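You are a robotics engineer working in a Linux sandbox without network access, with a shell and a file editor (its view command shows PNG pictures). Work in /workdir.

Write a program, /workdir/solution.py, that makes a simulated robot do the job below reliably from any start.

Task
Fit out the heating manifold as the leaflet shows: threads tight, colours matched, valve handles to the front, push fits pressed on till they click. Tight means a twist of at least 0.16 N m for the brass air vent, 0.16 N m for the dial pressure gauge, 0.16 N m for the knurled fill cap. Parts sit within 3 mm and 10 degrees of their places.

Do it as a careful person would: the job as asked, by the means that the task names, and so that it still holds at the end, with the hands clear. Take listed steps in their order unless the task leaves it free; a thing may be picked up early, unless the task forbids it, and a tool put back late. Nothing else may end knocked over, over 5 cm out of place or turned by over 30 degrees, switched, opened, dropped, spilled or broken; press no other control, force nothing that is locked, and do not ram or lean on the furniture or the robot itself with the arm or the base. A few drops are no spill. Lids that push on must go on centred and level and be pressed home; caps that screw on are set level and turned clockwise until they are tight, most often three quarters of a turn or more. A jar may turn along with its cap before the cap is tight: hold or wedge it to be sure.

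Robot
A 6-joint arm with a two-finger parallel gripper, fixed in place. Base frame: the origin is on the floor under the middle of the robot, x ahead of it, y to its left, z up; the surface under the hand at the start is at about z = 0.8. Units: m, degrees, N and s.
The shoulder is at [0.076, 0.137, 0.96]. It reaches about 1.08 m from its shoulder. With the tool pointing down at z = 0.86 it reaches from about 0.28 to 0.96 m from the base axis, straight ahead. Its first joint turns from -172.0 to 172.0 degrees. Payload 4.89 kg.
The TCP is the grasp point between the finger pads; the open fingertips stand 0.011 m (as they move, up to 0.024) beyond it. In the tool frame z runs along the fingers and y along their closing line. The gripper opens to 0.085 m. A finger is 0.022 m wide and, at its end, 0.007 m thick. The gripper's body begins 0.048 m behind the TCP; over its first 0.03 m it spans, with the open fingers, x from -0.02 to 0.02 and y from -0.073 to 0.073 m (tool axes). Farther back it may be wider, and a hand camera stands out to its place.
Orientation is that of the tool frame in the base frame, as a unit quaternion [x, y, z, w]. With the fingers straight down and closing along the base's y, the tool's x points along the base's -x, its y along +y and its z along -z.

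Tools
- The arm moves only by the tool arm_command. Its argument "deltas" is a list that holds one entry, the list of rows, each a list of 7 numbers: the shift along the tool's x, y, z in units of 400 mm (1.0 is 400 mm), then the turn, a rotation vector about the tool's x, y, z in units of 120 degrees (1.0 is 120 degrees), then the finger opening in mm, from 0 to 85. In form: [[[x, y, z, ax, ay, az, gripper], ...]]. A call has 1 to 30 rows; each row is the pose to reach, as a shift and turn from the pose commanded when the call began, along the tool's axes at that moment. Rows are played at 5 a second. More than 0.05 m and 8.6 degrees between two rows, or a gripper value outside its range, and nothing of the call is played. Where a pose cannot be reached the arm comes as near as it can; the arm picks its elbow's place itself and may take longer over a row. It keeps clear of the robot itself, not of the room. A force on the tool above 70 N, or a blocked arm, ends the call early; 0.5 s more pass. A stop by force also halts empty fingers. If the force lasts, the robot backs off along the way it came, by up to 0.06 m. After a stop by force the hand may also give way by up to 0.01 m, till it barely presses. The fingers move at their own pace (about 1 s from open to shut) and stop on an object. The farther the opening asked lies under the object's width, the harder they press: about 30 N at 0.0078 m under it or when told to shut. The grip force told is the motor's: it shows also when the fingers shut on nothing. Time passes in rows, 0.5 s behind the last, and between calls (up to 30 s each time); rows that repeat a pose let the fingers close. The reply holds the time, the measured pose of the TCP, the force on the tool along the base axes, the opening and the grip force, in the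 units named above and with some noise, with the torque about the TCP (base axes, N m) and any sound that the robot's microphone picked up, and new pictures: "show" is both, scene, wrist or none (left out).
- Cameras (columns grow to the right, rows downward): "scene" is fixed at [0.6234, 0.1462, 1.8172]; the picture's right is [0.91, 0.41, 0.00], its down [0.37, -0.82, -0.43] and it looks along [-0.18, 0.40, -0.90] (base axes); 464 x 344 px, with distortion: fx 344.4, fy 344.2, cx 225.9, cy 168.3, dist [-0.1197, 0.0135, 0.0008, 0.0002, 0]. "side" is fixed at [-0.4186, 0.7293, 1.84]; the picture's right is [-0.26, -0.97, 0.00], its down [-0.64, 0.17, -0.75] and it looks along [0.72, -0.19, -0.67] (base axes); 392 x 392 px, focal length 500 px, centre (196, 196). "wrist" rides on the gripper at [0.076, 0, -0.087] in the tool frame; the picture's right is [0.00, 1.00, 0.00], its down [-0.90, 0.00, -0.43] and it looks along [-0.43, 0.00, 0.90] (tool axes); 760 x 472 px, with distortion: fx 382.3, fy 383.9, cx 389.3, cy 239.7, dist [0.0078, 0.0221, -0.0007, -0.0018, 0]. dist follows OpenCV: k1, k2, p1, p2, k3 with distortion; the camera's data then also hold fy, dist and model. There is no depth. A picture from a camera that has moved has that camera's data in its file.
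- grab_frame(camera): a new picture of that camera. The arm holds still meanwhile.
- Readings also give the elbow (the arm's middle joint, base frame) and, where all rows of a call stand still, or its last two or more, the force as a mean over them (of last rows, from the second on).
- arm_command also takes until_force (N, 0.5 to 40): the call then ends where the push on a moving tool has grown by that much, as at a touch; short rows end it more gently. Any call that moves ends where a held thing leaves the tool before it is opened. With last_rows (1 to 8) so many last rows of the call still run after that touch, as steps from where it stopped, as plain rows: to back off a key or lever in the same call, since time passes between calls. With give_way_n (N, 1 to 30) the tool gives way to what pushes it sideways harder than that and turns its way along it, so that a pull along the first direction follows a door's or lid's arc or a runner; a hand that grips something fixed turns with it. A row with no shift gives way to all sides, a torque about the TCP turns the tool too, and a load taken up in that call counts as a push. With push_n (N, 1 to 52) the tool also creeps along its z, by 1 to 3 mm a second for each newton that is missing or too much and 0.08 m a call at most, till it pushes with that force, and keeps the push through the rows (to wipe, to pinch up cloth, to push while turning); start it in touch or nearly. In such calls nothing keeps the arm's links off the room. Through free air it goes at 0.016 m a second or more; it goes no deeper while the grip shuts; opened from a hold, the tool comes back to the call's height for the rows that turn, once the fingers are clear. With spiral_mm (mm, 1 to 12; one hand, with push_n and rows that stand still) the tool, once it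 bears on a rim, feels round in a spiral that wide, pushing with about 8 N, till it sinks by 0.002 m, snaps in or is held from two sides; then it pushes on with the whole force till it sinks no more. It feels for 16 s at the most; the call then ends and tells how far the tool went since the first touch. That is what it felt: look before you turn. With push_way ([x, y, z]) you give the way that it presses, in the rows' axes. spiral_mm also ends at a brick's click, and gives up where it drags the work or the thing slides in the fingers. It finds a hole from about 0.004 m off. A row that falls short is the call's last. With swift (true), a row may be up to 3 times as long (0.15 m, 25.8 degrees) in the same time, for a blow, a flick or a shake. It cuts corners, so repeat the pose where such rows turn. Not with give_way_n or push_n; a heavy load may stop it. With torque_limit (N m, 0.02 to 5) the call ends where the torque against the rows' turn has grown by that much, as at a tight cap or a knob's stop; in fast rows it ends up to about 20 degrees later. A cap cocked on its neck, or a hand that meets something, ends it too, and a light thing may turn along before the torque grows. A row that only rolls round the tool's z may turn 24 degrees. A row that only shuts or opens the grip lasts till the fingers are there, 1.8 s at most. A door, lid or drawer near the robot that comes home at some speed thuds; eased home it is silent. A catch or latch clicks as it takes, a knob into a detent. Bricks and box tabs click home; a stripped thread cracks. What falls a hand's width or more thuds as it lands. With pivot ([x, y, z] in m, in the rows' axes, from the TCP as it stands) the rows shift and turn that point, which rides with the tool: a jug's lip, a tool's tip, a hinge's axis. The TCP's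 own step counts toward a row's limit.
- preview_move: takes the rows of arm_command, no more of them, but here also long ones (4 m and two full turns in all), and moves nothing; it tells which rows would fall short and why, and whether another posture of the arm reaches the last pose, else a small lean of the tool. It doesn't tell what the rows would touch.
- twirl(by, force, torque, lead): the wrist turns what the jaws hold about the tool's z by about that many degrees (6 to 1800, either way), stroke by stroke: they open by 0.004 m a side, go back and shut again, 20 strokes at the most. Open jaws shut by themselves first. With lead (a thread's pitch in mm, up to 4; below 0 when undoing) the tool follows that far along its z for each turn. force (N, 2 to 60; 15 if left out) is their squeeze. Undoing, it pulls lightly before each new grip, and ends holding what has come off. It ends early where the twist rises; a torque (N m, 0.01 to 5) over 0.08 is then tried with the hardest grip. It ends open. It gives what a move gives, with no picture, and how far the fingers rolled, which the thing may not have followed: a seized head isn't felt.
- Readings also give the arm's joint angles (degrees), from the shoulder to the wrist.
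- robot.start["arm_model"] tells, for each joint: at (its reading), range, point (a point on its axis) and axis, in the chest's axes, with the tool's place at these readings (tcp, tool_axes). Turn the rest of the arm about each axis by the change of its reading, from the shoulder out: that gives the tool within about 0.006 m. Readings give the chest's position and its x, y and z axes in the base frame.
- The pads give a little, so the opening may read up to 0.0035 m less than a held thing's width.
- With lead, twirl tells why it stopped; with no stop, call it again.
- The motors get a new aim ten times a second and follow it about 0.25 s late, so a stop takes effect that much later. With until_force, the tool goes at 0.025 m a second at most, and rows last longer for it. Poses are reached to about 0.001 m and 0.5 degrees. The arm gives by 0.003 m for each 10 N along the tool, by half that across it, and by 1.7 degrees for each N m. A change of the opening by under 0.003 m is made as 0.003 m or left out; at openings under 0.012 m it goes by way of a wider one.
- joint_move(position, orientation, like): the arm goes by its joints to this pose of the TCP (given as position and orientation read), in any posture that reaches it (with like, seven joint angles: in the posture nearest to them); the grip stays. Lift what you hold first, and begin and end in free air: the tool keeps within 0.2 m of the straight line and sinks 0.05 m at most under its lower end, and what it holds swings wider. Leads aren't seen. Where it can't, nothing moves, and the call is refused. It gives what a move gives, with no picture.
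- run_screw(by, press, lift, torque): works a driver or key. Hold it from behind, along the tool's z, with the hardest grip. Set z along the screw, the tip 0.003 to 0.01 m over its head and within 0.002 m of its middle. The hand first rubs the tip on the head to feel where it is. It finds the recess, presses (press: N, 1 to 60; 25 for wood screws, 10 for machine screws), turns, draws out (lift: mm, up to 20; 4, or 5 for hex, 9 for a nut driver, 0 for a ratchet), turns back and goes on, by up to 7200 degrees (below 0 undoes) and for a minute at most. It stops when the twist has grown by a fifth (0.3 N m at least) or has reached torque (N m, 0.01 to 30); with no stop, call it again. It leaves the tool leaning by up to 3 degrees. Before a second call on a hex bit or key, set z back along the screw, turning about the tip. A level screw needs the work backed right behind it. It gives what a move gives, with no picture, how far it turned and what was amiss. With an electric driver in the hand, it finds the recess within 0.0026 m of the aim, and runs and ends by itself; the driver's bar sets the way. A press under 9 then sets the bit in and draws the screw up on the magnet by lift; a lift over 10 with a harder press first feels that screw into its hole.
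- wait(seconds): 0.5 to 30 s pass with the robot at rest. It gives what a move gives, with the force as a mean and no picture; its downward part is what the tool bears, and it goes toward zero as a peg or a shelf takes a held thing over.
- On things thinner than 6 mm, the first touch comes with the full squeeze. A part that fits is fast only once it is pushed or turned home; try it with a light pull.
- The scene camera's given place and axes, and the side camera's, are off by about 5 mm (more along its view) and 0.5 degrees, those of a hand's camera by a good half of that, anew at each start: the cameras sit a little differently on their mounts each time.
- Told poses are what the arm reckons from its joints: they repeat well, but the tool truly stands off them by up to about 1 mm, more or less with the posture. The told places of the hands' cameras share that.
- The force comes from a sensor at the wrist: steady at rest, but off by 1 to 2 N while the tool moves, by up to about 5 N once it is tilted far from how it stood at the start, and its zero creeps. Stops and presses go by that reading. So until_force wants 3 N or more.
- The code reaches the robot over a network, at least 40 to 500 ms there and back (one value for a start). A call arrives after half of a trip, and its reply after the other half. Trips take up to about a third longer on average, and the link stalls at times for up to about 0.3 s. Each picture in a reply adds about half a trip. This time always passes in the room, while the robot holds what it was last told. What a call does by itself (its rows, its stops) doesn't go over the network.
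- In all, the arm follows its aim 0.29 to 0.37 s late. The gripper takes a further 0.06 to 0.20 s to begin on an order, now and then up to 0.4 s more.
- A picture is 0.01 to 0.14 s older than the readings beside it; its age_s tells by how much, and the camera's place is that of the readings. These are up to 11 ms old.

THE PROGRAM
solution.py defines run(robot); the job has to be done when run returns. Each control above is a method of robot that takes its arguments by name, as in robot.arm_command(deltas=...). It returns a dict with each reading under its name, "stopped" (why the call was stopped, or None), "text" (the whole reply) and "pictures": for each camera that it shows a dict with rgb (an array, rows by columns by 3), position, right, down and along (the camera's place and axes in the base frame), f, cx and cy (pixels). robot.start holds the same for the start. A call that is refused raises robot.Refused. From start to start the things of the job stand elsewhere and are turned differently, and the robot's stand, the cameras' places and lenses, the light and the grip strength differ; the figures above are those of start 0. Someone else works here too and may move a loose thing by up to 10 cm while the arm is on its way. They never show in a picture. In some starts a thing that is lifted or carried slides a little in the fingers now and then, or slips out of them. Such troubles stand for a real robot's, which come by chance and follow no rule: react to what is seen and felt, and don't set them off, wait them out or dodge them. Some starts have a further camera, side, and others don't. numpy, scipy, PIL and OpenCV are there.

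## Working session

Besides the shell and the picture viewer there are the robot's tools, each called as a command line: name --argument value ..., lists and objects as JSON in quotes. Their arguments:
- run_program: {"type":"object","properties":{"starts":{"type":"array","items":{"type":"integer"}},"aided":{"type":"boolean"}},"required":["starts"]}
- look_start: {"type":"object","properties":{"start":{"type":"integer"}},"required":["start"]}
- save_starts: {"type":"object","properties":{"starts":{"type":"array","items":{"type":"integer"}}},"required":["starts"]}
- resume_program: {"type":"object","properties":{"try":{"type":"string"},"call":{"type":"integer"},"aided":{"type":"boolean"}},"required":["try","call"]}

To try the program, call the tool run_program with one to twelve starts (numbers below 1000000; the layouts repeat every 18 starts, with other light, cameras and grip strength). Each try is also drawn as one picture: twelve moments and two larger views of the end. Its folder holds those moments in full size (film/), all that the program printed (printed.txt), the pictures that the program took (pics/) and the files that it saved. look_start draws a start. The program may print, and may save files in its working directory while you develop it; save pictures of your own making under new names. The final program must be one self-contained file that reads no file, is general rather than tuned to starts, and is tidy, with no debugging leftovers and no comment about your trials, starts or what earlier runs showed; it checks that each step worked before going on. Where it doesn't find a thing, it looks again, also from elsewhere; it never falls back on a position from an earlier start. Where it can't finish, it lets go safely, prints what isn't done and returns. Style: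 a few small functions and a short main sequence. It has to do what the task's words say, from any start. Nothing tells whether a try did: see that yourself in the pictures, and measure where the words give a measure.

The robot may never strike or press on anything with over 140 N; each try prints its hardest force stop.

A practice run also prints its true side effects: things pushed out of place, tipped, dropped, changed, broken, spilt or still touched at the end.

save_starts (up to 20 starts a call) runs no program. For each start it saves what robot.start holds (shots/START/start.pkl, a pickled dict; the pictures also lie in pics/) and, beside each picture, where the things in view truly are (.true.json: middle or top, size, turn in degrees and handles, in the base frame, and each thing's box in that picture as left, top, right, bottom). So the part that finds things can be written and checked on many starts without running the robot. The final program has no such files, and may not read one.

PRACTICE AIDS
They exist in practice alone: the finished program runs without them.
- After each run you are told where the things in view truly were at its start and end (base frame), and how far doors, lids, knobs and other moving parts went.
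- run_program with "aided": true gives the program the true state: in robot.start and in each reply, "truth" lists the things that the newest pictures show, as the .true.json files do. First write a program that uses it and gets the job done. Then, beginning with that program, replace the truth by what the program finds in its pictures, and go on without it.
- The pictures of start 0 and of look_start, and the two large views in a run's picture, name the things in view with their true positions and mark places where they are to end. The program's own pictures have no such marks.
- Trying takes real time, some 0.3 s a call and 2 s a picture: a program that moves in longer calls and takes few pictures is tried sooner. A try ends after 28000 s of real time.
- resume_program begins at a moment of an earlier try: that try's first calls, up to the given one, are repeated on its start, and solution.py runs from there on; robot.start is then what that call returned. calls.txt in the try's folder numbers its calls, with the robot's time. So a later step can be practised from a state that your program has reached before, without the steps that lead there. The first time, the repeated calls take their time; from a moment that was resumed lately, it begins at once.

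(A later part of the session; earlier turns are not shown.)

```bash
cd /workdir; cat dev/src/50_* dev/src/60_* dev/src/70_*
```

```text
# ---------------------------------------------------------------- what stands in the way

class DepthMap:
    """Depths from two views, in a camera at the first one whose rows run along the line between them."""
    FOCAL, SIZE = 380.0, np.array([800, 500])

    def __init__(self, first, second):
        base = origin(second.camera) - origin(first.camera)
        along = axis(first.camera) + axis(second.camera)
        self.camera = frame(origin(first.camera), base, along - unit(base) * dot(along, unit(base)))
        rays = np.dstack([*(np.indices(self.SIZE[::-1])[::-1] - self.SIZE[::-1, None, None][::-1] / 2) / self.FOCAL,
                          np.ones(self.SIZE[::-1])]) @ self.camera[:3, :3].T
        pixels = [view.project(origin(view.camera) + rays) for view in (first, second)]
        nearest = 16 * int(self.FOCAL * norm(base) / 0.16 / 16 + 1)
        left, right = (np.pad(sample(view.rgb, at), ((0, 0), (nearest, 0), (0, 0)))
                       for view, at in zip((first, second), pixels))
        matcher = cv2.StereoSGBM_create(0, nearest, 5, P1=300, P2=2400, disp12MaxDiff=1, preFilterCap=31,
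                                        uniquenessRatio=12, speckleWindowSize=30, speckleRange=1)
        disparity = matcher.compute(left, right)[:, nearest:] / 16
        self.depth = self.FOCAL * norm(base) / np.maximum(disparity, 1)
        points = origin(self.camera) + rays * self.depth[..., None]
        good = (disparity > 8) & (sample(first.free, pixels[0]) * sample(second.free, second.project(points)) > 0)
        self.depth, self.points = np.float32(self.depth * good), thinned(points[good], 0.003)

    def compare(self, points):
        """Which points this map confirms, and which it sees through."""
        seen = local(self.camera, points)
        pixels = np.round(seen[:, :2] / np.maximum(seen[:, 2:], 0.01) * self.FOCAL + self.SIZE / 2)
        depth = sample(self.depth, pixels)
        return abs(depth - seen[:, 2]) < 0.02 * seen[:, 2] ** 2, depth - seen[:, 2] > 0.03 * seen[:, 2] ** 2


def thinned(points, cell):
    return points[np.unique(np.int64(points // cell) @ [1 << 24, 1 << 12, 1], return_index=True)[1]]


def point_cloud(views, bench):
    """Points on whatever stands on the bench, as far as several pairs of views agree on them."""
    maps = [DepthMap(a, b) for a, b in zip(views, views[1:]) if 0.03 < norm(origin(a.camera) - origin(b.camera)) < 0.2]
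    points = np.vstack([depths.points for depths in maps])
    points = points[(points[:, 2] > floor_under(bench, points, 0.005) + 0.007) & (norm(points - origin(bench)) < 0.75)]
    points = thinned(points, 0.003)
    confirmed, refuted = np.sum([depths.compare(points) for depths in maps], 0)
    low = points[:, 2] < floor_under(bench, points) + 0.02
    return points[confirmed >= 2 + low * (1 + 2 * refuted) + ~low * refuted // 3]


class Room:
    """What the arm must keep clear of: the bench top and a cloud of points on the things that stand on it."""

    def __init__(self, bench, points):
        self.bench, self.fine, self.coarse = bench, cKDTree(points), cKDTree(thinned(points, 0.01))

    def gaps(self, centres, radii):
        """How far each set of balls stays from the things (up to 0.03), and from the bench top."""
        things, radii = 0.03, 1.12 * radii
        for tree, some in ((self.fine, radii < 0.015), (self.coarse, radii >= 0.015)):
            distances = tree.query(centres[..., some, :], distance_upper_bound=radii[some].max() + 0.03)[0]
            things = np.minimum(things, (distances - radii[some]).min(-1))
        return things, (centres[..., 2] - radii - floor_under(self.bench, centres, 0.004)).min(-1)


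# ---------------------------------------------------------------- moving

CAMERA_AT, CAMERA_ALONG = np.array([0.076, 0, -0.087]), unit(np.array([-0.43, 0, 0.90]))
NO_BALLS = np.zeros((0, 4))


class Arm:
    """The robot's calls, in terms of poses."""

    def __init__(self, robot):
        self.robot, self.reply = robot, robot.start
        self.base = np.add(robot.start["chest position"], robot.start["arm_model"]["point"][0])
        self.opening = min(self.width, 85 * MM)
        self.mount, self.balance = np.eye(4), 0.0
        self.held, self.load, self.heard = None, NO_BALLS, ""

    @property
    def pose(self):
        pose = shift(self.reply["position"])
        pose[:3, :3] = Rotation.from_quat(self.reply["orientation"]).as_matrix()
        return pose

    @property
    def joints(self):
        return np.delete(self.reply["joint angles"], 2)

    @property
    def width(self):
        return self.reply["gripper_width"]

    def carry(self, shape, held):
        """Notes the pose of the part in the hand, in the tool's frame; None if the hand is empty."""
        self.held, self.load = held, NO_BALLS
        if held is not None:
            self.load = np.c_[place(held, np.outer(np.linspace(0.2, 0.85, 4), shape.length * Z)), np.full(4, shape.radius)]

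    def rows(self, steps, **options):
        """Plays shifts and turns, given in the tool's axes."""
        scale = np.repeat([1 / 0.4, 3 / (2 * np.pi)], 3)
        rows = [[*(six * scale).tolist(), round(float(self.opening) / MM, 2)] for six in steps]
        return self.note(self.robot.arm_command(deltas=[rows], **options))

    def note(self, reply):
        self.reply, self.heard = reply, self.heard + str(reply.get("heard", ""))
        return reply

    def hold(self, count=2, **options):
        return self.rows(np.zeros((count, 6)), **options)

    def grip(self, opening):
        if opening != self.opening:
            self.opening = opening
            self.hold(2)

    def twirl(self, **options):
        self.note(self.robot.twirl(**options))
        self.opening = min(self.width, 85 * MM)
        return self.reply

    def follow(self, poses, **options):
        """Goes through the poses; tells whether it came to the end of them."""
        for first in range(0, len(poses), 30):
            if self.rows([step_between(self.pose, pose) for pose in poses[first:first + 30]], **options)["stopped"]:
                return False
        return True

    def move(self, goal, pace=0.02, **options):
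        """Goes straight to the goal, so many metres a row."""
        way = step_between(self.pose, goal)
        count = int(max(norm(way[:3]) / pace, norm(way[3:]) / np.radians(6))) + 1
        return self.follow(self.pose @ step(np.outer(np.arange(1, count + 1) / count, way)), **options)

    def look(self):
        return View(self.hold(1, show="wrist")["pictures"]["wrist"], self.mount, self.balance, self.pose, self.width)

    def gaps(self, room, joints, opening=None):
        balls = hand_balls(self.width if opening is None else opening)
        return room.gaps(*arm_balls(self.base, joints, np.vstack([balls, self.load])))

    def withdrawn(self, joints, back, height, inward):
        """The joints after drawing back along the tool, then up to a height and toward the base, as reach allows."""
        pose = links_at(self.base, joints)[3] @ shift(-back * Z)
        outward = unit((origin(pose) - self.base) * [1, 1, 0])
        moves = max(height - pose[2, 3], 0) * Z - np.outer(inward + np.arange(0, 0.3, 0.02), outward)
        return next((one for one in joints_for(self.base, shift(moves) @ pose) if np.isfinite(one[0])), joints)

    def ways(self, start, end, level):
        """Ways from joints to joints as lists of stops, from the straight one to long detours."""
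        yield [start, end]
        for back, inward in ((0, 0), (0, 0.14), (0.1, 0), (0.1, 0.14)):
            for height in level + np.arange(0.1, 0.41, 0.06):
                out, home = ([joints, self.withdrawn(joints, back, 0, 0), self.withdrawn(joints, back, height, 0),
                              self.withdrawn(joints, back, height, inward)] for joints in (start, end))
                yield out + home[::-1]

    def spaced(self, stops, paces):
        """Joint angles from stop to stop, so many metres apart along the tool's way as paces say."""
        fine = np.vstack([np.linspace(a, b, max(600 // len(stops), 8)) for a, b in zip(stops, stops[1:])])
        poses = links_at(self.base, fine)[3]
        turns = np.maximum(*(angle(axis(poses[1:], k), axis(poses[:-1], k)) for k in (0, 2)))
        lengths = np.maximum(norm(np.diff(origin(poses), axis=0)), turns * 0.006)
        effort = np.r_[0, np.cumsum(lengths / np.interp(np.linspace(0, 1, len(lengths)), np.linspace(0, 1, len(paces)), paces))]
        marks = np.linspace(0, effort[-1], int(effort[-1]) + 2)
        return np.stack([np.interp(marks, effort, angles) for angles in fine.T], -1)

    def travel(self, room, goal):
        """Goes to the goal by the best of several ways over and round the things in the room, slowly near them."""
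        end, best = joints_for(self.base, goal), (np.inf,)
        if np.isnan(end[0]):
            raise Trouble("a pose is out of reach")
        for stops in self.ways(self.joints, end, origin(room.bench)[2]):
            way = self.spaced(stops, [0.015])
            gaps = np.minimum(*self.gaps(room, way))
            along = 0.015 * np.minimum(np.arange(len(way)), np.arange(len(way))[::-1])
            risk = (np.maximum(np.minimum(0.025, min(gaps[0], gaps[-1]) + 0.25 * along) - gaps, 0) ** 2).sum() * 3e5
            best = min(best, (len(way) + risk, way, gaps), key=lambda one: one[0])
            if risk < 1:
                break
        _, way, gaps = best
        options = {"until_force": 8} if gaps.min() < 2 * MM else {}
        if not self.follow(links_at(self.base, self.spaced(way, np.clip(gaps * 1.5, 0.012, 0.04))[1:])[3], **options):
            raise Trouble("the arm was stopped on its way")
        if norm(step_between(self.pose, goal) * np.repeat([1, 0.1], 3)) > 0.008:
            raise Trouble("the arm did not get to its goal")

    def visit(self, room, target, distance, yaw=0, lean=0, opening=85 * MM):
        """Takes a picture of the target, from nearer the base or farther away if the place asked for is no good."""
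        wish = (shift(target - origin(room.bench)) @ room.bench @ turn(Z, yaw) @ DOWN @ turn(Y, lean))
        across = unit(np.cross(target - self.base, Z))
        tips, extras = grid(np.arange(0, 46, 5), np.arange(0, 0.21, 0.04)).T
        poses = (shift(target) @ turn(across, tips) @ shift(-target) @ wish
                 @ shift(-CAMERA_AT - np.outer(distance + extras, CAMERA_ALONG)))
        joints = joints_for(self.base, poses)
        for index in np.argsort(tips + 400 * extras):
            if np.isfinite(joints[index, 0]) and min(self.gaps(room, joints[index], 85 * MM)) > 0.02:
                self.travel(room, poses[index])
                self.grip(opening)
                return [self.look()]
        return []


# ---------------------------------------------------------------- choosing a grasp

AZIMUTHS = turn(Z, np.arange(0, 360, 15))
SPARE, SQUEEZE = 9 * MM, 10 * MM  # how much wider than a part the fingers open, and how much narrower they shut
APPROACH, LIFT, HOVER = 0.06, 0.045, 0.03


def grasps_on(shape):
    """Tool poses in the part's frame, by kind of hold and by azimuth, and how poor a hold each gives."""
    tip, line = tip_length(2 * shape.radius), np.arange(*shape.hold, MM)
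    leans, heights, bites = grid(np.arange(-135, 136, 15), np.arange(line[-1] + 0.003, line[0] - 0.004, -0.004), [0.0025, 0.007]).T
    holds = shift(np.outer(heights, Z)) @ frame(0 * X, X, -Z) @ turn(Y, leans) @ shift(np.outer(bites - tip, Z))
    x, _, z = np.moveaxis(local(holds, np.outer(line, Z)), -1, 0)
    on_pads = (abs(x) < 0.011) & (z < tip) & (z > tip - 0.037)
    contact = np.maximum(on_pads.sum(-1), 1)
    lever = abs(on_pads @ line / contact - shape.length / 2)
    costs = (15 + 300 * lever) / contact + abs(leans) / 45 + (leans != 0) * (0.5 + 0.001 / bites)
    grasps = AZIMUTHS @ holds[contact > 6, None]
    x, y, z = np.moveaxis(local(grasps, shape.skin), -1, 0)
    in_the_way = ((abs(x) < 0.0125) & (z < tip + 1.5 * MM) & (abs(y) > shape.radius + MM)) | (z < -0.035)
    return grasps, np.where(in_the_way.any(-1), np.inf, costs[contact > 6, None])


def path_costs(arm, room, paths, opening, wanted=True):
    """How risky each path of tool poses is; infinite where it is out of reach, blocked or not wanted."""
    joints = joints_for(arm.base, paths)
    possible, risk = np.isfinite(joints).all((-1, -2)) & wanted, np.zeros(paths.shape[:-3])
    for index in range(paths.shape[-3]):
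        if possible.any():
            things, floor = arm.gaps(room, joints[possible][:, index], opening)
            risk[possible] = np.maximum(risk[possible], 8 * np.exp(-things / 0.003) + 2 * np.exp(-floor / 0.002))
            possible[possible] = (things > -1.5 * MM) & (floor > 0.5 * MM)
    stretch = np.exp((JOINT_LIMITS[0] - joints) / 10) + np.exp((joints - JOINT_LIMITS[1]) / 10)
    return np.where(possible, risk + stretch.max(-2).sum(-1), np.inf)


def pick_costs(arm, room, shape, pose, grasps, costs):
    """The costs of the grasps, with the risk of reaching in and lifting the part from this pose."""
    tools = (pose @ grasps)[..., None, :, :]
    paths = np.concatenate([tools @ shift(np.outer([0, 0.2, 0.5, 1], -APPROACH * Z)), shift(LIFT * Z) @ tools], -3)
    return costs + path_costs(arm, room, paths, 2 * shape.radius + SPARE, np.isfinite(costs))


def place_costs(arm, room, shape, pose, grasps, rise, wanted):
    """The risk of setting the part down at this pose from so high above it."""
    paths = shift(np.outer([0, 0.5, 1], rise * Z)) @ (pose @ grasps)[..., None, :, :]
    return path_costs(arm, room, paths, 2 * shape.radius + SPARE, wanted)


def best_transfer(arm, room, shape, grasps, picks, goal, rise, spin):
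    """The cost, the grasp and the goal of the best way to take a part to a goal, turned about its axis if spin."""
    if not spin:
        costs = picks + place_costs(arm, room, shape, goal, grasps, rise, np.isfinite(picks))
        best = np.unravel_index(np.argmin(costs), costs.shape)
        return costs[best], grasps[best], goal
    places = place_costs(arm, room, shape, goal, grasps, rise, np.isfinite(picks).any(1)[:, None])
    places += angle(axis(goal @ grasps, 0), -axis(room.bench, 1)) / 300
    costs = picks[:, :, None] + places[:, None]
    hold, taken, put = np.unravel_index(np.argmin(costs), costs.shape)
    return costs[hold, taken, put], grasps[hold, taken], goal @ AZIMUTHS[put] @ np.linalg.inv(AZIMUTHS[taken])
```

```bash
cd /workdir; cat dev/src/80_*; cat dev/dbg.py
```

```text
# ---------------------------------------------------------------- taking stock

TABLE_HEIGHT = 0.8
CALIBRATION_ANGLES = [(0, 0), (0, -25), (55, 0), (110, 10), (0, 20), (-55, 0), (-110, 10)]  # yaw, lean
INSPECTION_ANGLES = [[(-50, 0), (50, 0)], [(115, -10), (0, -20), (-115, -10)]]
SURVEY_STOPS = np.array([-0.38, -0.29, -0.17, -0.07, 0.06, 0.15, 0.27, 0.37])  # uneven, as the ports repeat evenly
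SURVEY_ROWS = [(-0.1, 0, 0.46, 14), (0.03, 0.06, 0.47, -14), (-0.22, 0, 0.36, 8), (0.1, 0, 0.4, 28)]  # y, z, range, lean


class Bench:
    """What is known of the workplace: the manifold's pose, the parts, and points on everything else."""

    def __init__(self, pose):
        self.pose, self.parts, self.clutter = pose, leaflet(), np.zeros((0, 3))
        self.touched, self.doubted, self.surveys = [], [], 0

    def at(self, x, y, z=0.0):
        return origin(self.pose @ shift([x, y, z]))

    def port(self, part, height):
        """The part's pose over its port with its foot at this height and its handle to the front."""
        return self.pose @ shift([PORTS[part.port], 0, height]) @ turn(Z, -90)

    def placed(self, without=None):
        return [part for part in self.parts if part.pose is not None and part is not without]

    def room(self, without=None):
        skins = [place(part.pose, part.shape.skin) for part in self.placed(without)]
        return Room(self.pose, np.vstack([self.clutter, *self.touched, place(self.pose, manifold_skin()), *skins]))

    def in_parts(self, points, margin, without=None):
        inside = np.zeros(len(points), bool)
        for part in self.placed(without):
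            inside |= part.shape.contains(local(part.pose, points), margin)
        return inside

    def doubts(self, shape, pose):
        """How often a closer look has not shown such a part at this place."""
        return sum(norm(middle_of(shape, pose) - spot) < 0.012 for sought, spot in self.doubted if sought is shape)

    def ranked(self, shape, fits):
        """The fits that are neither another part nor the same thing again, best first; doubted ones count less."""
        kept = []
        for quality, pose in sorted(((quality - 0.2 * self.doubts(shape, pose), pose) for quality, pose in fits),
                                    key=lambda result: -result[0]):
            if (self.in_parts(place(pose, shape.skin), 2 * MM).mean() < 0.3
                    and all(norm(middle_of(shape, pose) - middle_of(shape, other)) > 0.02 for _, other in kept)):
                kept.append((quality, pose))
        return kept


def find_manifold(arm):
    """Spots the manifold, swinging the arm aside for new pictures if need be, and calibrates the hand camera on it."""
    first = arm.joints
    for swing in (0, 30, -30, 60, -60):
        if swing:
            arm.follow(links_at(arm.base, arm.spaced([arm.joints, first + [swing, 0, 0, 0, 0, 0]], [0.03]))[3])
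            arm.hold(show="both")
        score, rough = max((spot_manifold(View(picture), TABLE_HEIGHT - TABLE)
                            for picture in arm.reply["pictures"].values()), key=lambda found: found[0])
        if score > 0.6:
            bench = Bench(rough)
            views = [view for yaw, lean in CALIBRATION_ANGLES
                     for view in arm.visit(bench.room(), bench.at(0, -0.02, 0.03), 0.33, yaw, lean)]
            bench.pose, arm.mount = calibrate(views, rough)
            arm.balance = board_tone(views, bench.pose)
            return bench
    raise Trouble("the manifold was not found")


def search(views, bench, shape, count, hints):
    """The poses of parts of this shape, best first: sought where hinted, upright and toppled, until enough are sure."""
    def too_few():
        return sum(quality > shape.sure + 0.1 for quality, _ in bench.ranked(shape, fits)) < count

    hinted = [(best_views(views, middle_of(shape, pose)), pose) for pose in hints]
    fits = [settle(near, shape, [pose]) for near, pose in hinted if len(near) > 1]
    if too_few():
        spots = [(best_views(views, seed), seed) for seed in seeds(views, bench.pose, shape, 12)]
        spots = [(near, seed) for near, seed in spots if len(near) > 1]
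        fits += [settle(near, shape, guesses_near(near, bench.pose, shape, seed, UPRIGHT)[1]) for near, seed in spots]
    if too_few():
        rest = [(*guesses_near(near, bench.pose, shape, seed, toppled(shape)), near) for near, seed in spots]
        fits += [settle(near, shape, guesses) for _, guesses, near in sorted(rest, key=lambda one: -one[0])[:7]]
    return [pose for quality, pose in bench.ranked(shape, fits) if quality > shape.sure - 0.25]


def survey(arm, bench):
    """Looks over the bench, from elsewhere and more widely each time, for the loose parts and for all else."""
    room, views, stops = bench.room(), [], SURVEY_STOPS + RANDOM.uniform(-0.02, 0.02)
    for y, z, distance, lean in SURVEY_ROWS[:2 + bench.surveys]:
        views += [view for x in stops for view in arm.visit(room, bench.at(x, y, z), distance, 0, lean, opening=0)]
        stops = stops[::-1]
    loose = {part: part.pose for part in bench.parts if not part.in_port}
    for part in loose:
        part.pose = None
    for shape in dict.fromkeys(part.shape for part in loose):
        alike = [part for part in loose if part.shape is shape]
        hints = [loose[part] for part in alike if loose[part] is not None]
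        for part, pose in zip(alike, search(views, bench, shape, len(alike), hints)):
            part.pose = pose
    points = point_cloud(views, bench.pose)
    x, y, _ = local(bench.pose, points).T
    bench.clutter = points[((abs(x) > 0.175) | (abs(y) > 0.035)) & ~bench.in_parts(points, 0.008)]
    bench.surveys += 1


def straightened(shape, pose):
    """The pose, set quite upright if it nearly is."""
    top = pose @ shift(shape.hold[1] * Z)
    return frame(origin(top), axis(top, 0)) @ shift(-shape.hold[1] * Z) if angle(axis(pose), Z) < 8 else pose


def measure(views, bench, shape, guess):
    """The quality and pose of the best fit near the guess, in any stance and either way round."""
    middle, stances = middle_of(shape, guess), np.array([shift(-origin(guess)) @ guess] * 3)
    guesses = [guesses_near(views, bench.pose, shape, middle, some)[1] for some in (stances, toppled(shape))]
    pose = settle(views, shape, [guess, *np.concatenate(guesses)])[1]
    variants = np.concatenate([turn(X, np.array([0, 180] if shape.handle is None else [0])), turn(around(4), 12)])
    pose = settle(views, shape, pose @ shift(shape.middle) @ variants @ shift(-shape.middle))[1]
    return settle(views, shape, [pose])


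def inspect(arm, bench, part):
    """Measures a loose part from near by, from more sides unless it clearly stands upright. Returns the views."""
    if part.pose is None:
        raise Trouble("it was not found")
    shape, middle, views, quality = part.shape, middle_of(part.shape, part.pose), [], 0
    needed = shape.sure - 0.1 * min(bench.doubts(shape, part.pose), 1)
    for angles in INSPECTION_ANGLES:
        views += best_views([view for yaw, lean in angles for view in arm.visit(bench.room(), middle, 0.2, yaw, lean)], middle)
        if len(views) > 1:
            quality, part.pose = measure(views, bench, shape, part.pose)
            if quality < shape.sure - 0.3 or (quality > shape.sure + 0.1 and angle(axis(part.pose), Z) < 4):
                break
    if quality < needed or bench.in_parts(place(part.pose, shape.skin), 2 * MM, part).mean() > 0.3:
        bench.doubted.append((shape, middle))
        part.pose = None
        raise Trouble("it is not where it was seen")
    part.pose = straightened(shape, part.pose)
    return views


# ---------------------------------------------------------------- carrying a part

def rests(arm, bench, part):
    """Poses for the part on a free spot of the board's front strip: turned about, upright or, if upside down, lying.

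    With each comes whether it may be turned about its own axis, and a cost if it would stand on a narrow foot.
    """
    shape, yaws = part.shape, turn(Z, np.arange(0, 360, 45))
    spots = place(bench.pose, grid(np.arange(-0.28, 0.29, 0.01), np.arange(-0.135, -0.105, 0.01), [BOARD]))
    gaps = bench.room(part).fine.query(spots + 0.02 * Z)[0]
    spot = spots[np.argmax(np.minimum(gaps, 0.075) - 0.1 * abs(norm(spots - arm.base) - 0.55))]
    stances = [(yaw @ shift(-middle_of(shape, part.pose)) @ part.pose, False) for yaw in yaws] + [(np.eye(4), True)]
    if axis(part.pose)[2] < -0.5:
        stances += [(yaw @ turn(X, 90) @ shift(-shape.middle), True) for yaw in yaws]
    narrow = shape.profile[:3, 1].max() < 0.01
    return [(shift(spot - place(stance, shape.skin)[:, 2].min() * Z) @ stance, spin, 30 * narrow * (axis(stance)[2] > 0.9))
            for stance, spin in stances]


def plan(arm, bench, part):
    """How to take the part and where to: over its port, or else to a free spot from where that can be done.

    Returns the grasp, the goal and whether the goal is the port.
    """
    shape, room = part.shape, bench.room(part)
    grasps, costs = grasps_on(shape)

    def to_port(picks):
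        return best_transfer(arm, room, shape, grasps, picks, bench.port(part, part.ready),
                             part.entry - part.ready + HOVER, shape.handle is None)

    picks = pick_costs(arm, room, shape, part.pose, grasps, costs)
    direct, grasp, goal = to_port(picks)
    options = [(direct, grasp, goal, True)]
    for rest, spin, unsteady in rests(arm, bench, part) if direct > 9 else []:
        first, grasp, goal = best_transfer(arm, room, shape, grasps, picks, rest, HOVER, spin)
        if np.isfinite(first):
            second = min(to_port(pick_costs(arm, room, shape, goal, grasps, costs))[0], 40)
            if second < direct - 2:
                options.append((first + unsteady + second / 2 + 1, grasp, goal, False))
    cost, *choice = min(options, key=lambda option: option[0])
    if not np.isfinite(cost):
        part.pose = None
        raise Trouble("there is no way to take it")
    return choice


def pick(arm, bench, part, views, grasp):
    """Takes the part after a last look at it."""
    shape, width, middle = part.shape, 2 * part.shape.radius, middle_of(part.shape, part.pose)
    arm.grip(width + SPARE)
    arm.travel(bench.room(), part.pose @ grasp @ shift(-APPROACH * Z))
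    view = arm.look()
    quality, pose = settle([view], shape, [part.pose])
    aside = norm(np.cross(middle_of(shape, pose) - middle, unit(middle - origin(view.camera))))
    if quality < shape.sure - 0.3 or aside > 0.004:
        raise Trouble("it has moved")
    part.pose = straightened(shape, settle(views + [view], shape, [part.pose], (2, 2))[1])
    tool = part.pose @ grasp
    arm.move(tool, 0.004, until_force=4)
    if norm(origin(arm.pose) - origin(tool)) > 0.003:
        tips = grid([-0.008, 0, 0.008], np.array([-1, 1]) * (arm.width / 2 + 0.004), [tip_length(arm.width) + MM])
        bench.touched.append(place(arm.pose, tips))
        arm.move(tool @ shift(-APPROACH * Z))
        raise Trouble("the fingers met something on their way in")
    arm.grip(width - SQUEEZE)
    if abs(arm.width + 1.5 * MM - width) > 0.004:
        arm.grip(width + SPARE)
        arm.move(tool @ shift(-APPROACH * Z))
        raise Trouble("the fingers did not get hold of it")
    arm.carry(shape, np.linalg.inv(grasp @ step(step_between(tool, arm.pose) * [1, 0, 1, 0, 1, 0])))
    arm.move(shift(LIFT * Z) @ tool, 0.008)
    check_grip(arm, part)


def gripping(arm, part):
    return arm.held is not None and arm.width > 2 * part.shape.radius - 0.006


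def check_grip(arm, part):
    if not gripping(arm, part):
        raise Trouble("it slipped out of the fingers")


def check_hold(arm, part):
    """Looks at the part in the hand, where it may have slid."""
    shape, view = part.shape, arm.look()
    check_grip(arm, part)
    pose, tips = arm.pose @ arm.held, origin(arm.pose @ shift(0.015 * Z))
    gripped = origin(pose) + axis(pose) * np.clip(dot(tips - origin(pose), axis(pose)), *shape.hold)
    pivot, fits = frame(gripped, np.cross(axis(arm.pose, 1), axis(pose)), axis(pose)), []
    spread = [0.001, 0.0005, 0.002, 0.01, 0.04, 0 if shape.handle is None else 0.02]
    for slide in np.arange(0, 0.013, 0.002):
        fitted, _, support = fit([view], lambda eye: shape.outline(eye, whole=True), shift(-slide * Z) @ pose, pivot,
                                 spread, [5, 3, 2, 2])
        fits.append((support - 5 * slide, fitted))
    arm.carry(shape, np.linalg.inv(arm.pose) @ max(fits, key=lambda result: result[0])[1])


def let_go(arm, part):
    part.pose = arm.pose @ arm.held
    arm.carry(part.shape, None)
    arm.grip(2 * part.shape.radius + SPARE)
    arm.move(shift(HOVER * Z) @ arm.pose, 0.01)


def lay_down(arm, bench, part, goal):
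    arm.travel(bench.room(part), shift(HOVER * Z) @ goal @ np.linalg.inv(arm.held))
    check_hold(arm, part)
    arm.move(shift(-0.004 * Z) @ goal @ np.linalg.inv(arm.held), 0.002, until_force=4)
    let_go(arm, part)


def set_in(arm, bench, part, goal):
    """Lowers the part into its port; pushes lightly if it binds, and feels for the way in if it stays on the rim."""
    def tool_at(height):
        return shift((height - part.ready) * Z) @ goal @ np.linalg.inv(arm.held)

    def left():
        check_grip(arm, part)
        return (origin(arm.pose @ arm.held) - origin(goal))[2]

    half, arm.heard = (part.entry - part.ready) / 2, ""
    arm.travel(bench.room(part), tool_at(part.entry + HOVER))
    for _ in range(3):
        check_hold(arm, part)
        arm.move(tool_at(part.entry + 0.006), 0.01)
        arm.move(tool_at(part.ready - 0.004), 0.002, until_force=5)
        down = (-Z @ arm.pose[:3, :3]).tolist()
        if left() > 1.5 * MM:
            arm.hold(5, push_n=8, push_way=down)
        if left() > half:
            arm.hold(push_n=8, push_way=down, spiral_mm=4)
        if left() < half or "snap" in arm.heard:
            part.in_port = True
            return let_go(arm, part)
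        arm.move(tool_at(part.entry + HOVER), 0.01)
    raise Trouble("it does not go into its port")


def free_hand(arm, bench, part):
    """After trouble: puts down a part that is still in the hand, or notes that it fell, maybe into its port."""
    arm.hold(5)
    if gripping(arm, part):
        room, grasp = bench.room(part), np.linalg.inv(arm.held)[None]
        goal = min(rests(arm, bench, part),
                   key=lambda rest: rest[2] + place_costs(arm, room, part.shape, rest[0], grasp, HOVER, True)[0])[0]
        try:
            lay_down(arm, bench, part, goal)
        except Trouble:
            if gripping(arm, part):
                arm.move(shift(-0.4 * Z) @ arm.pose, 0.005, until_force=4)
    if arm.held is not None:
        let_go(arm, part)
        port = bench.port(part, part.ready)
        part.pose = port if norm((origin(part.pose) - origin(port))[:2]) < 0.01 else None


# ---------------------------------------------------------------- fastening

TWIST = 0.22  # N m; 0.16 counts as tight
PITCH = 1.3  # mm


def screw_tight(arm, bench, part):
    """Turns the part from above until the twist has risen; undoes it if that comes too soon for a thread run home."""
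    shape, room, rolled = part.shape, bench.room(part), 0
    top = bench.port(part, part.ready + max(shape.hold[0] + 0.005, shape.hold[1] - 0.016))
    tools = top @ AZIMUTHS @ frame(tip_length(2 * shape.radius) * Z, X, -Z)
    strokes = tools[:, None] @ turn(Z, np.arange(0, 121, 30))
    tool = tools[np.argmin(path_costs(arm, room, strokes, 2 * shape.radius + 0.014))]
    arm.travel(bench.room(), shift(HOVER * Z) @ tool)
    arm.grip(2 * shape.radius + SPARE)
    arm.move(tool, 0.004, until_force=4)
    while norm(origin(arm.pose) - origin(tool)) < 0.012 and rolled < 2500 and not part.fast:
        reply = arm.twirl(by=720, force=15, torque=TWIST, lead=PITCH)
        rolled += reply["fingers rolled"]
        part.fast = "twist" in str(reply["stopped"]) and rolled > 500
        if reply["stopped"] and not part.fast:
            arm.twirl(by=-rolled - 360, force=30, lead=-PITCH)
            arm.grip(2 * shape.radius + SPARE)
            break
    arm.move(shift(HOVER * Z) @ arm.pose, 0.01)
    if not part.fast:
        raise Trouble("its thread did not run home")


def press_home(arm, bench, part):
    """Presses on the part's top with shut fingers until it clicks."""
    top = bench.port(part, part.ready + part.shape.length)
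    tools = top @ AZIMUTHS @ frame(0 * X, X, -Z) @ turn(X, np.array([[0], [-8], [8]])) @ shift(-tip_length(0) * Z)
    costs = path_costs(arm, bench.room(part), shift(np.outer([0, 0.02], Z)) @ tools[..., None, :, :], 0)
    costs += np.array([[0], [1], [1]]) + angle(axis(tools, 0), axis(arm.pose, 0)) / 200
    tool = tools[np.unravel_index(np.argmin(costs), costs.shape)]
    arm.travel(bench.room(), shift(0.025 * Z) @ tool)
    arm.grip(0)
    for force in (28, 38):
        arm.move(shift(-0.03 * Z) @ tool, 0.003, until_force=force)
        arm.move(shift(0.02 * Z) @ tool, 0.01)
        part.fast = "snap" in arm.heard
        if part.fast:
            return
    raise Trouble("it did not click")


def turn_to_front(arm, bench, valve):
    """Pinches the valve's handle between fingers that are centred on where it belongs."""
    tools = (bench.port(valve, valve.seat) @ shift([0.027, 0, 0.026]) @ turn(Y, np.array([[20], [35], [50]]))
             @ frame(0 * X, np.array([X, -X]), -Z) @ shift(-tip_length(0.011) * Z))
    costs = path_costs(arm, bench.room(valve), tools[..., None, :, :] @ shift(np.outer([0, -0.02, -0.05], Z)), 0.03)
    tool = tools[np.unravel_index(np.argmin(costs), costs.shape)]
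    arm.grip(0.03)
    arm.travel(bench.room(), tool @ shift(-0.05 * Z))
    if arm.move(tool, 0.004, until_force=4):
        arm.grip(0.007)
        arm.grip(0.03)
    arm.move(tool @ shift(-0.05 * Z), 0.01)


def verify(arm, bench, part):
    """Looks whether the part sits in its place, and measures the manifold anew as it shifts a little in its cradle."""
    shape, yaw = part.shape, RANDOM.uniform(25, 45)
    part.pose, part.done = bench.port(part, part.seat), False
    views = [view for side in (1, -1) for view in arm.visit(bench.room(), middle_of(shape, part.pose), 0.24, side * yaw, -15)]
    if not views:
        raise Trouble("it could not be looked at")
    bench.pose = fit(views, manifold_outline, bench.pose, bench.pose, [MM, MM, 0.2 * MM, 0, 0, 0.003], [3, 2, 2])[0]
    quality, pose = settle(views, shape, [bench.port(part, part.seat), bench.port(part, part.ready)], (6, 4, 3, 2, 2))
    error = step_between(bench.port(part, part.seat) @ shift(shape.middle), pose @ shift(shape.middle))
    if quality < shape.sure - 0.35 or norm(error[:3]) > 3.5 * MM or norm(error[3:5]) > np.radians(8):
        raise Trouble("it is not seen in its place")
    if abs(error[5]) > np.radians(4.5):
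        turn_to_front(arm, bench, part)
        raise Trouble("its handle was askew")
    part.done = True


# ---------------------------------------------------------------- the job

GOES = 9


def fetch(arm, bench, part):
    """Brings the part into its port, or to a spot from where that can be done."""
    if part.pose is None:
        survey(arm, bench)
    views = inspect(arm, bench, part)
    grasp, goal, to_port = plan(arm, bench, part)
    pick(arm, bench, part, views, grasp)
    (set_in if to_port else lay_down)(arm, bench, part, goal)


def fasten(arm, bench, part):
    """Screws or presses the part home. If that fails, it counts as loose again."""
    try:
        (screw_tight if part.threaded else press_home)(arm, bench, part)
    finally:
        part.in_port = part.fast


def install(arm, bench, part):
    """Takes the part from wherever it is to being seen fast in its place, in several goes if need be."""
    for _ in range(GOES):
        try:
            if not part.in_port:
                fetch(arm, bench, part)
            if part.in_port and not part.fast:
                fasten(arm, bench, part)
            if part.fast:
                return verify(arm, bench, part)
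        except (Trouble, arm.robot.Refused) as trouble:
            print(f"{part.name}: {trouble}")
            free_hand(arm, bench, part)


def run(robot):
    arm = Arm(robot)
    try:
        bench = find_manifold(arm)
    except (Trouble, robot.Refused) as trouble:
        return print(f"Nothing is done: {trouble}")
    for index, part in enumerate(bench.parts):
        below = [other for other in bench.parts[:index] if other.port == part.port]
        if all(other.fast for other in below):
            install(arm, bench, part)
            if below:
                install(arm, bench, below[0])  # the valve may have turned under the part
    arm.move(shift(0.05 * Z) @ arm.pose)
    left = [part.name for part in bench.parts if not part.done]
    print("Not done: " + ", ".join(left) if left else "The manifold is fitted out.")


# ======== development logging (not part of the solution)
import pickle, time as _time, traceback
np.set_printoptions(precision=1, suppress=True, linewidth=200)
META, STACK, LOG, G = [], [], open('log.txt', 'w'), {}
_print = print
def log(*a):
    _print('%6.1f' % (G['arm'].reply['time'] if 'arm' in G else 0), *a, file=LOG, flush=True)
def print(*a):
    log('PRINT', *a); _print(*a, flush=True)
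def brief(r):
    d = {k[:7]: r[k] for k in ('stopped', 'heard', 'force', 'gripper_width', 'fingers rolled', 'strokes', 'the tool went since the first touch') if r.get(k) is not None}
    if 'stopped' in d: d['stopped'] = d['stopped'].split('; the commanded')[0].replace('the force on the tool changed by as much as was asked', 'F').replace('stopped in ', '')
    return ' '.join('%s=%s' % kv for kv in d.items())
_init, _look, _note, _rows = Arm.__init__, Arm.look, Arm.note, Arm.rows
def init(self, robot):
    _init(self, robot); G['arm'] = self; G['n'] = 0; G['cpu'] = _time.process_time()
def look(self):
    v = _look(self)
    META.append(dict(tag=STACK[-1] if STACK else '', part=G.get('part'), tool=v.tool, opening=v.opening, truth=self.reply.get('truth'), time=self.reply['time'], mount=self.mount, balance=self.balance, call=G['n'],
                     bench=G['bench'].pose if 'bench' in G else None, pos=np.array(self.reply['pictures']['wrist']['position'])))
    pickle.dump(META, open('meta.pkl', 'wb'))
    return v
def rows(self, steps, **o):
    G['opt'] = o
    return _rows(self, steps, **o)
def note(self, reply):
    G['n'] += 1; r = _note(self, reply); o = G.pop('opt', {'twirl': 1})
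    if (o and 'show' not in o) or r['stopped'] or r.get('heard'):
        at = self.pose if self.held is None else self.pose @ self.held
        log('    #%d' % G['n'], {k: v for k, v in o.items() if k != 'push_way'}, 'tcp' if self.held is None else 'foot', local(G['bench'].pose, origin(at)[None])[0] * 1e3 if 'bench' in G else '', 'roll %.0f' % self.joints[-1], brief(r))
    return r
Arm.__init__, Arm.look, Arm.note, Arm.rows = init, look, note, rows
def show(part, pose):
    if pose is None: return 'None'
    b = G['bench'].pose; m = middle_of(part.shape, pose)
    s = 'mid %s axis %s' % (local(b, m[None])[0] * 1e3, np.round(axis(pose) @ b[:3, :3], 2).tolist())
    c = origin(pose @ shift(part.shape.middle + (0.006 * X if part.shape.handle is not None else 0)))
    T = [t for t in (G['arm'].reply.get('truth') or (META[-1]['truth'] if META else None) or []) if 'size' in t and abs(t['size'][2] - part.shape.length) < 0.0015]
    if T:
        t = min(T, key=lambda t: norm(c - t['centre'])); s += ' | off truth %s tilt %.0f/%s yaw %s' % ((c - t['centre']) @ b[:3, :3] * 1e3, angle(axis(pose), Z), t['tilt'], t['yaw'])
    return s
def wrap(name):
    f = globals()[name]
    def g(*a, **k):
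        part = next((x for x in a if isinstance(x, Part)), None)
        for x in a:
            if isinstance(x, Bench): G['bench'] = x
        if part: G['part'] = part.name
        STACK.append(name); log('#%d' % G['n'], name, part.name if part else '', 'cpu %.0f' % (_time.process_time() - G['cpu']))
        before = G['arm'].held
        try: r = f(*a, **k)
        finally: STACK.pop()
        arm = G['arm']
        if name == 'survey':
            pickle.dump((G['bench'].pose, G['bench'].clutter, [(p.name, p.pose) for p in G['bench'].parts]), open('survey%d.pkl' % G['n'], 'wb'))
            for p in G['bench'].parts:
                if not p.in_port: log('     ', p.name, show(p, p.pose))
        if name == 'inspect': log('     ', show(part, part.pose))
        if name == 'plan':
            g_, goal, port = r[0], r[1], r[2]
            log('      lean %.0f tip at %s to_port %s tool axis at goal %s' % (angle(axis(g_), -Z), origin(g_ @ shift(0.024 * Z)) * 1e3, port, np.round(axis(goal @ g_) @ G['bench'].pose[:3, :3], 2).tolist()))
        if name == 'pick': log('      width %.1f grip %.0f' % (arm.width * 1e3, arm.reply['grasp_force']))
        if name == 'check_hold':
            log('      change', step_between(before, arm.held) * np.repeat([1e3, 57.3], 3), 'width %.1f' % (arm.width * 1e3)); log('      before', show(part, arm.pose @ before)); log('      after ', show(part, arm.pose @ arm.held))
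        return r
    globals()[name] = g
for _n in 'find_manifold survey inspect plan pick check_hold let_go lay_down set_in screw_tight press_home verify free_hand turn_to_front'.split(): wrap(_n)
_settle = settle
def settle(views, shape, guesses, *a):
    r = _settle(views, shape, guesses, *a)
    if STACK and STACK[-1] != 'survey': log('      settle', len(views), len(guesses), '%.2f' % r[0])
    if STACK and STACK[-1] == 'verify':
        part = next(p for p in G['bench'].parts if p.name == G['part'])
        log('      VERIFY', part.name, '%.2f' % r[0], step_between(G['bench'].port(part, part.seat) @ shift(shape.middle), r[1] @ shift(shape.middle)) * np.repeat([1e3, 57.3], 3), show(part, r[1]).split('|')[-1])
    return r
_search = search
def search(views, bench, shape, count, hints):
    ranked, last = bench.ranked, []
    def spy(shape, fits):
        last[:] = ranked(shape, fits); return last
    bench.ranked = spy
    try: return _search(views, bench, shape, count, hints)
    finally:
        del bench.ranked
        log('      search', next(p.name for p in bench.parts if p.shape is shape), [(round(float(q), 2), np.int32(local(bench.pose, middle_of(shape, p)[None])[0, :2] * 1e3).tolist()) for q, p in last[:count + 2]])
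_run = run
def run(robot):
    try: _run(robot)
    except Exception: print(traceback.format_exc()[-900:])
```

```bash
cd /workdir; ls runs | tail -20; ls runs/014_start12; cat runs/014_start12/log.txt | cut -c1-220 | grep -n -E "valve|PRINT" | head -80
```

```text
009_start8
012_start28
012_start31
012_start32
012_start34
012_start36
012_start38
012_start39
012_start41
012_start42
012_start53
013_start8
014_start12
014_start13
014_start14
014_start3
014_start4
014_start5
014_start7
014_start9
calls.txt
film
film.png
log.txt
meta.pkl
pics
printed.txt
solution.py
survey1019.pkl
survey1090.pkl
survey1167.pkl
survey47.pkl
survey546.pkl
survey670.pkl
survey747.pkl
survey824.pkl
survey889.pkl
survey954.pkl
6:  75.4       search red valve [(1.02, [-262, 0]), (0.38, [-292, 174]), (0.37, [250, 54])]
7:  75.4       search blue valve [(1.07, [-287, 59]), (0.54, [-540, 117]), (0.54, [-467, -81])]
8:  75.4       search yellow valve [(0.92, [-261, -69]), (0.66, [-300, 168]), (0.54, [-6, 168])]
16:  75.4       red valve mid [-262.2   -0.5   22.6] axis [-0.0, -0.01, 1.0] | off truth [-0.5  1.2 -0.3] tilt 1/0 yaw -45.0
17:  75.4       blue valve mid [-288.    59.1    4.6] axis [0.49, -0.87, 0.03] | off truth [-0.5  1.1 -0.3] tilt 88/90 yaw 163.0
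18:  75.4       yellow valve mid [-261.5  -69.5   22.8] axis [-0.02, -0.06, 1.0] | off truth [-2.6  2.1 -0.4] tilt 3/0 yaw -45.0
132: 671.5 #157 inspect red valve cpu 179
137: 680.5 #161 plan red valve cpu 180
139: 680.5 #161 pick red valve cpu 181
144: 694.9 #167 set_in red valve cpu 182
146: 708.9 #168 check_hold red valve cpu 182
152: 715.5 #172 let_go red valve cpu 182
153: 718.7 #174 press_home red valve cpu 182
155: 727.0 #178 verify red valve cpu 182
157: 735.1       VERIFY red valve 1.09 [-0.3  0.1  0.5 -0.1  0.8 -0.7]  off truth [1.4 0.2 1.2] tilt 1/0 yaw -63.0
158: 735.1 #183 inspect blue valve cpu 183
166: 761.1 #193 plan blue valve cpu 187
168: 761.1 #193 pick blue valve cpu 193
173: 786.2 #199 lay_down blue valve cpu 193
174: 793.1 #200 check_hold blue valve cpu 193
179: 798.4 #202 let_go blue valve cpu 193
180: 801.5 #204 inspect blue valve cpu 193
185: 813.4 #209 plan blue valve cpu 195
187: 813.4 #209 pick blue valve cpu 197
192: 834.4 #216 set_in blue valve cpu 197
193: 841.0 #217 check_hold blue valve cpu 197
198: 846.3 #220 let_go blue valve cpu 197
199: 849.6 #222 press_home blue valve cpu 197
202: 863.7 PRINT blue valve: it did not click
203: 863.7 #228 free_hand blue valve cpu 197
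204: 865.5 #229 inspect blue valve cpu 197
209: 877.5 #234 plan blue valve cpu 199
211: 877.5 #234 pick blue valve cpu 201
216: 894.9 #240 set_in blue valve cpu 201
217: 895.8 #241 check_hold blue valve cpu 201
222: 901.2 #244 let_go blue valve cpu 201
223: 904.2 #246 press_home blue valve cpu 201
226: 918.5 PRINT blue valve: it did not click
227: 918.5 #252 free_hand blue valve cpu 201
228: 920.2 #253 inspect blue valve cpu 201
233: 930.1 #258 plan blue valve cpu 203
235: 930.1 #258 pick blue valve cpu 204
240: 944.5 #264 set_in blue valve cpu 204
241: 945.5 #265 check_hold blue valve cpu 204
246: 951.0 #268 let_go blue valve cpu 205
247: 953.9 #270 press_home blue valve cpu 205
250: 967.9 PRINT blue valve: it did not click
251: 967.9 #276 free_hand blue valve cpu 205
252: 969.6 #277 inspect blue valve cpu 205
257: 981.1 #282 plan blue valve cpu 206
259: 981.1 #282 pick blue valve cpu 208
264: 995.5 #288 set_in blue valve cpu 208
265: 996.5 #289 check_hold blue valve cpu 208
270:1002.1 #292 let_go blue valve cpu 208
271:1004.9 #294 press_home blue valve cpu 208
274:1018.6 PRINT blue valve: it did not click
275:1018.6 #300 free_hand blue valve cpu 208
276:1020.4 #301 inspect blue valve cpu 208
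281:1032.0 #306 plan blue valve cpu 210
283:1032.0 #306 pick blue valve cpu 212
288:1046.8 #312 set_in blue valve cpu 212
289:1047.9 #313 check_hold blue valve cpu 212
294:1053.5 #316 let_go blue valve cpu 212
295:1056.3 #318 press_home blue valve cpu 212
298:1070.5 PRINT blue valve: it did not click
299:1070.5 #324 free_hand blue valve cpu 212
300:1072.2 #325 inspect blue valve cpu 212
305:1083.7 #330 plan blue valve cpu 214
307:1083.7 #330 pick blue valve cpu 216
312:1100.9 #336 set_in blue valve cpu 216
313:1101.9 #337 check_hold blue valve cpu 216
318:1107.7 #340 let_go blue valve cpu 216
319:1110.8 #342 press_home blue valve cpu 216
322:1125.0 PRINT blue valve: it did not click
323:1125.0 #348 free_hand blue valve cpu 216
324:1126.7 #349 inspect blue valve cpu 216
329:1136.3 #354 plan blue valve cpu 218
331:1136.3 #354 pick blue valve cpu 220
336:1153.3 #360 set_in blue valve cpu 220
337:1154.3 #361 check_hold blue valve cpu 220
```

View /workdir/start0/pics/000_scene.png

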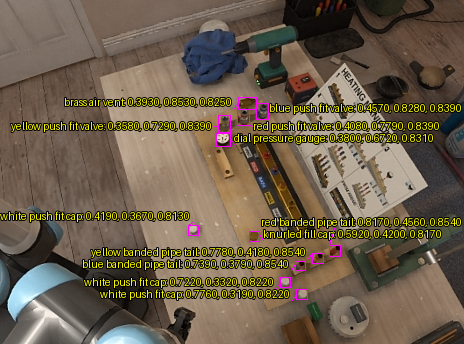

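```bash
cd /workdir; sed -n 132,228p runs/014_start12/log.txt | cut -c1-200
```

```text
 671.5 #157 inspect red valve cpu 179
 680.5       settle 2 10 1.19
 680.5       settle 2 5 1.19
 680.5       settle 2 1 1.19
 680.5       mid [-262.    -1.6   25.1] axis [-0.0, -0.0, 1.0] | off truth [ 2.  -0.1  2.5] tilt 0/0 yaw -45.0
 680.5 #161 plan red valve cpu 180
 680.5       lean 0 tip at [ 0.   0.  39.6] to_port True tool axis at goal [-0.0, 0.0, -1.0]
 680.5 #161 pick red valve cpu 181
 687.5       settle 1 1 0.99
 687.5       settle 3 1 1.18
 691.5     #165 {'until_force': 4} tcp [-262.4   -1.5   58.8] roll -28 force=[0.3, 0.7, 0.7] gripper=0.0356
 694.9       width 25.9 grip 35
 694.9 #167 set_in red valve cpu 182
 708.9     #168 {'until_force': 8} foot [-87.2  -0.2 105.9] roll -23 force=[0.1, 0.2, -0.7] gripper=0.0259
 708.9 #168 check_hold red valve cpu 182
 709.9       change [ 0.1  0.2 -0.1  0.1  0.4  0. ] width 25.9
 709.9       before mid [-87.2  -0.2 136. ] axis [0.0, -0.0, 1.0] | off truth [ 1.8 -0.6  2.3] tilt 0/1 yaw -63.0
 709.9       after  mid [-87.   -0.5 135.9] axis [0.0, -0.01, 1.0] | off truth [ 1.9 -0.9  2.2] tilt 0/1 yaw -63.0
 713.8     #171 {'until_force': 5} foot [-86.6  -0.2  71.4] roll -23 stopped=row 9: F force=[0.9, 0.1, -0.2] gripper=0.0259
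 715.5     #172 {'push_n': 8} foot [-86.7  -0.4  67.6] roll -23 force=[-0.3, -0.6, 4.3] gripper=0.0259
 715.5 #172 let_go red valve cpu 182
 718.7 #174 press_home red valve cpu 182
 725.7     #177 {'until_force': 28} tcp [-86.5   0.4 140.6] roll -23 stopped=row 18: F heard=snap force=[0.6, 0.2, 4.0] gripper=0.0
 727.0 #178 verify red valve cpu 182
 735.1       settle 2 2 1.09
 735.1       VERIFY red valve 1.09 [-0.3  0.1  0.5 -0.1  0.8 -0.7]  off truth [1.4 0.2 1.2] tilt 1/0 yaw -63.0
 735.1 #183 inspect blue valve cpu 183
 744.5       settle 2 10 1.46
 744.5       settle 2 5 1.46
 744.5       settle 2 1 1.46
 761.1       settle 5 10 1.39
 761.1       settle 5 5 1.38
 761.1       settle 5 1 1.39
 761.1       mid [-287.7   57.7    6.4] axis [0.48, -0.88, -0.0] | off truth [-0.6 -0.3  2.1] tilt 90/90 yaw 163.0
 761.1 #193 plan blue valve cpu 187
 761.1       lean 75 tip at [ 0.   2.3 57.4] to_port False tool axis at goal [-0.93, 0.24, -0.26]
 761.1 #193 pick blue valve cpu 193
 777.6       settle 1 1 1.22
 777.6       settle 6 1 1.35
 782.2     #197 {'until_force': 4} tcp [-273.5   27.5   27.9] roll -23 stopped=row 16: F force=[-0.5, -0.3, -0.2] gripper=0.0356
 786.2       width 25.2 grip 39
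 786.2 #199 lay_down blue valve cpu 193
 793.1 #200 check_hold blue valve cpu 193
 794.0       change [-1.1  0.2  0.1  0.1  0.3  0. ] width 25.2
 794.0       before mid [  30.5 -113.4   52.7] axis [0.0, -0.0, 1.0] | off truth [ 1.6  0.1 -0.1] tilt 0/180 yaw -51.0
 794.0       after  mid [  30.1 -114.3   52.8] axis [0.01, 0.0, 1.0] | off truth [ 1.3 -0.8 -0. ] tilt 0/180 yaw -51.0
 798.4     #202 {'until_force': 4} foot [  29.6 -115.    -7. ] roll 27 stopped=row 17: F force=[-2.1, -1.1, 1.0] gripper=0.0252
 798.4 #202 let_go blue valve cpu 193
 801.5 #204 inspect blue valve cpu 193
 813.4       settle 2 10 1.27
 813.4       settle 2 5 1.26
 813.4       settle 2 1 1.27
 813.4       mid [  28.8 -114.7   24.9] axis [-0.0, -0.0, 1.0] | off truth [-0.6 -0.3  2.1] tilt 0/180 yaw -51.0
 813.4 #209 plan blue valve cpu 195
 813.4       lean 0 tip at [ 0.   0.  23.6] to_port True tool axis at goal [-0.0, 0.0, -1.0]
 813.4 #209 pick blue valve cpu 197
 827.0       settle 1 1 0.94
 827.0       settle 3 1 1.12
 830.9     #214 {'until_force': 4} tcp [  28.5 -114.5   42.6] roll 132 force=[-0.1, 0.6, 0.3] gripper=0.0356
 834.4       width 25.9 grip 35
 834.4 #216 set_in blue valve cpu 197
 841.0 #217 check_hold blue valve cpu 197
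 842.0       change [ 0.6 -0.1 -0.  -0.6  0.5 -0.3] width 25.9
 842.0       before mid [-29.1   0.3 136.3] axis [-0.0, -0.0, 1.0] | off truth [0.7 0.6 2.5] tilt 0/180 yaw 130.0
 842.0       after  mid [-28.9  -0.6 136.2] axis [0.01, -0.01, 1.0] | off truth [ 0.8 -0.3  2.4] tilt 1/180 yaw 130.0
 846.3     #220 {'until_force': 5} foot [-28.9  -0.2  59.8] roll -42 force=[0.2, 0.3, -1.3] gripper=0.0259
 846.3 #220 let_go blue valve cpu 197
 849.6 #222 press_home blue valve cpu 197
 856.8     #225 {'until_force': 28} tcp [-29.2   0.8 140.8] roll -42 stopped=row 18: F force=[-0.3, -0.4, 2.0] gripper=0.0
 862.4     #227 {'until_force': 38} tcp [-28.8  -0.1 140.6] roll -42 stopped=row 17: F force=[0.1, 0.0, 3.2] gripper=0.0
 863.7 PRINT blue valve: it did not click
 863.7 #228 free_hand blue valve cpu 197
 865.5 #229 inspect blue valve cpu 197
 877.5       settle 2 10 1.04
 877.5       settle 2 5 1.02
 877.5       settle 2 1 1.03
 877.5       mid [-29.4  -0.4  89.5] axis [-0.0, -0.0, 1.0] | off truth [-0.8 -0.9  2.8] tilt 0/180 yaw 131.0
 877.5 #234 plan blue valve cpu 199
 877.5       lean 0 tip at [ 0.   0.  27.6] to_port True tool axis at goal [-0.0, 0.0, -1.0]
 877.5 #234 pick blue valve cpu 201
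 887.0       settle 1 1 1.01
 887.0       settle 3 1 1.01
 891.1     #238 {'until_force': 4} tcp [-28.9   0.1 111. ] roll 22 force=[0.0, 0.7, 0.8] gripper=0.0356
 894.9       width 25.9 grip 34
 894.9 #240 set_in blue valve cpu 201
 895.8 #241 check_hold blue valve cpu 201
 896.8       change [-0.5  0.4 -0.9  0.2  0.5  0.3] width 25.9
 896.8       before mid [-28.5   0.2 136.4] axis [0.0, -0.0, 1.0] | off truth [-1.  -0.3  2.6] tilt 0/180 yaw 135.0
 896.8       after  mid [-28.2   0.4 135.6] axis [-0.0, -0.01, 1.0] | off truth [-0.6 -0.1  1.7] tilt 1/180 yaw 135.0
 901.2     #244 {'until_force': 5} foot [-29.1  -0.2  59.9] roll 18 force=[0.0, 0.2, -1.0] gripper=0.0259
 901.2 #244 let_go blue valve cpu 201
 904.2 #246 press_home blue valve cpu 201
 911.7     #249 {'until_force': 28} tcp [-28.8   0.1 140.7] roll 18 stopped=row 18: F force=[0.4, 0.9, 2.7] gripper=0.0
 917.2     #251 {'until_force': 38} tcp [-29.3  -0.  140.5] roll 18 stopped=row 17: F force=[-0.1, 0.3, 3.7] gripper=0.0
 918.5 PRINT blue valve: it did not click
 918.5 #252 free_hand blue valve cpu 201
 920.2 #253 inspect blue valve cpu 201
```

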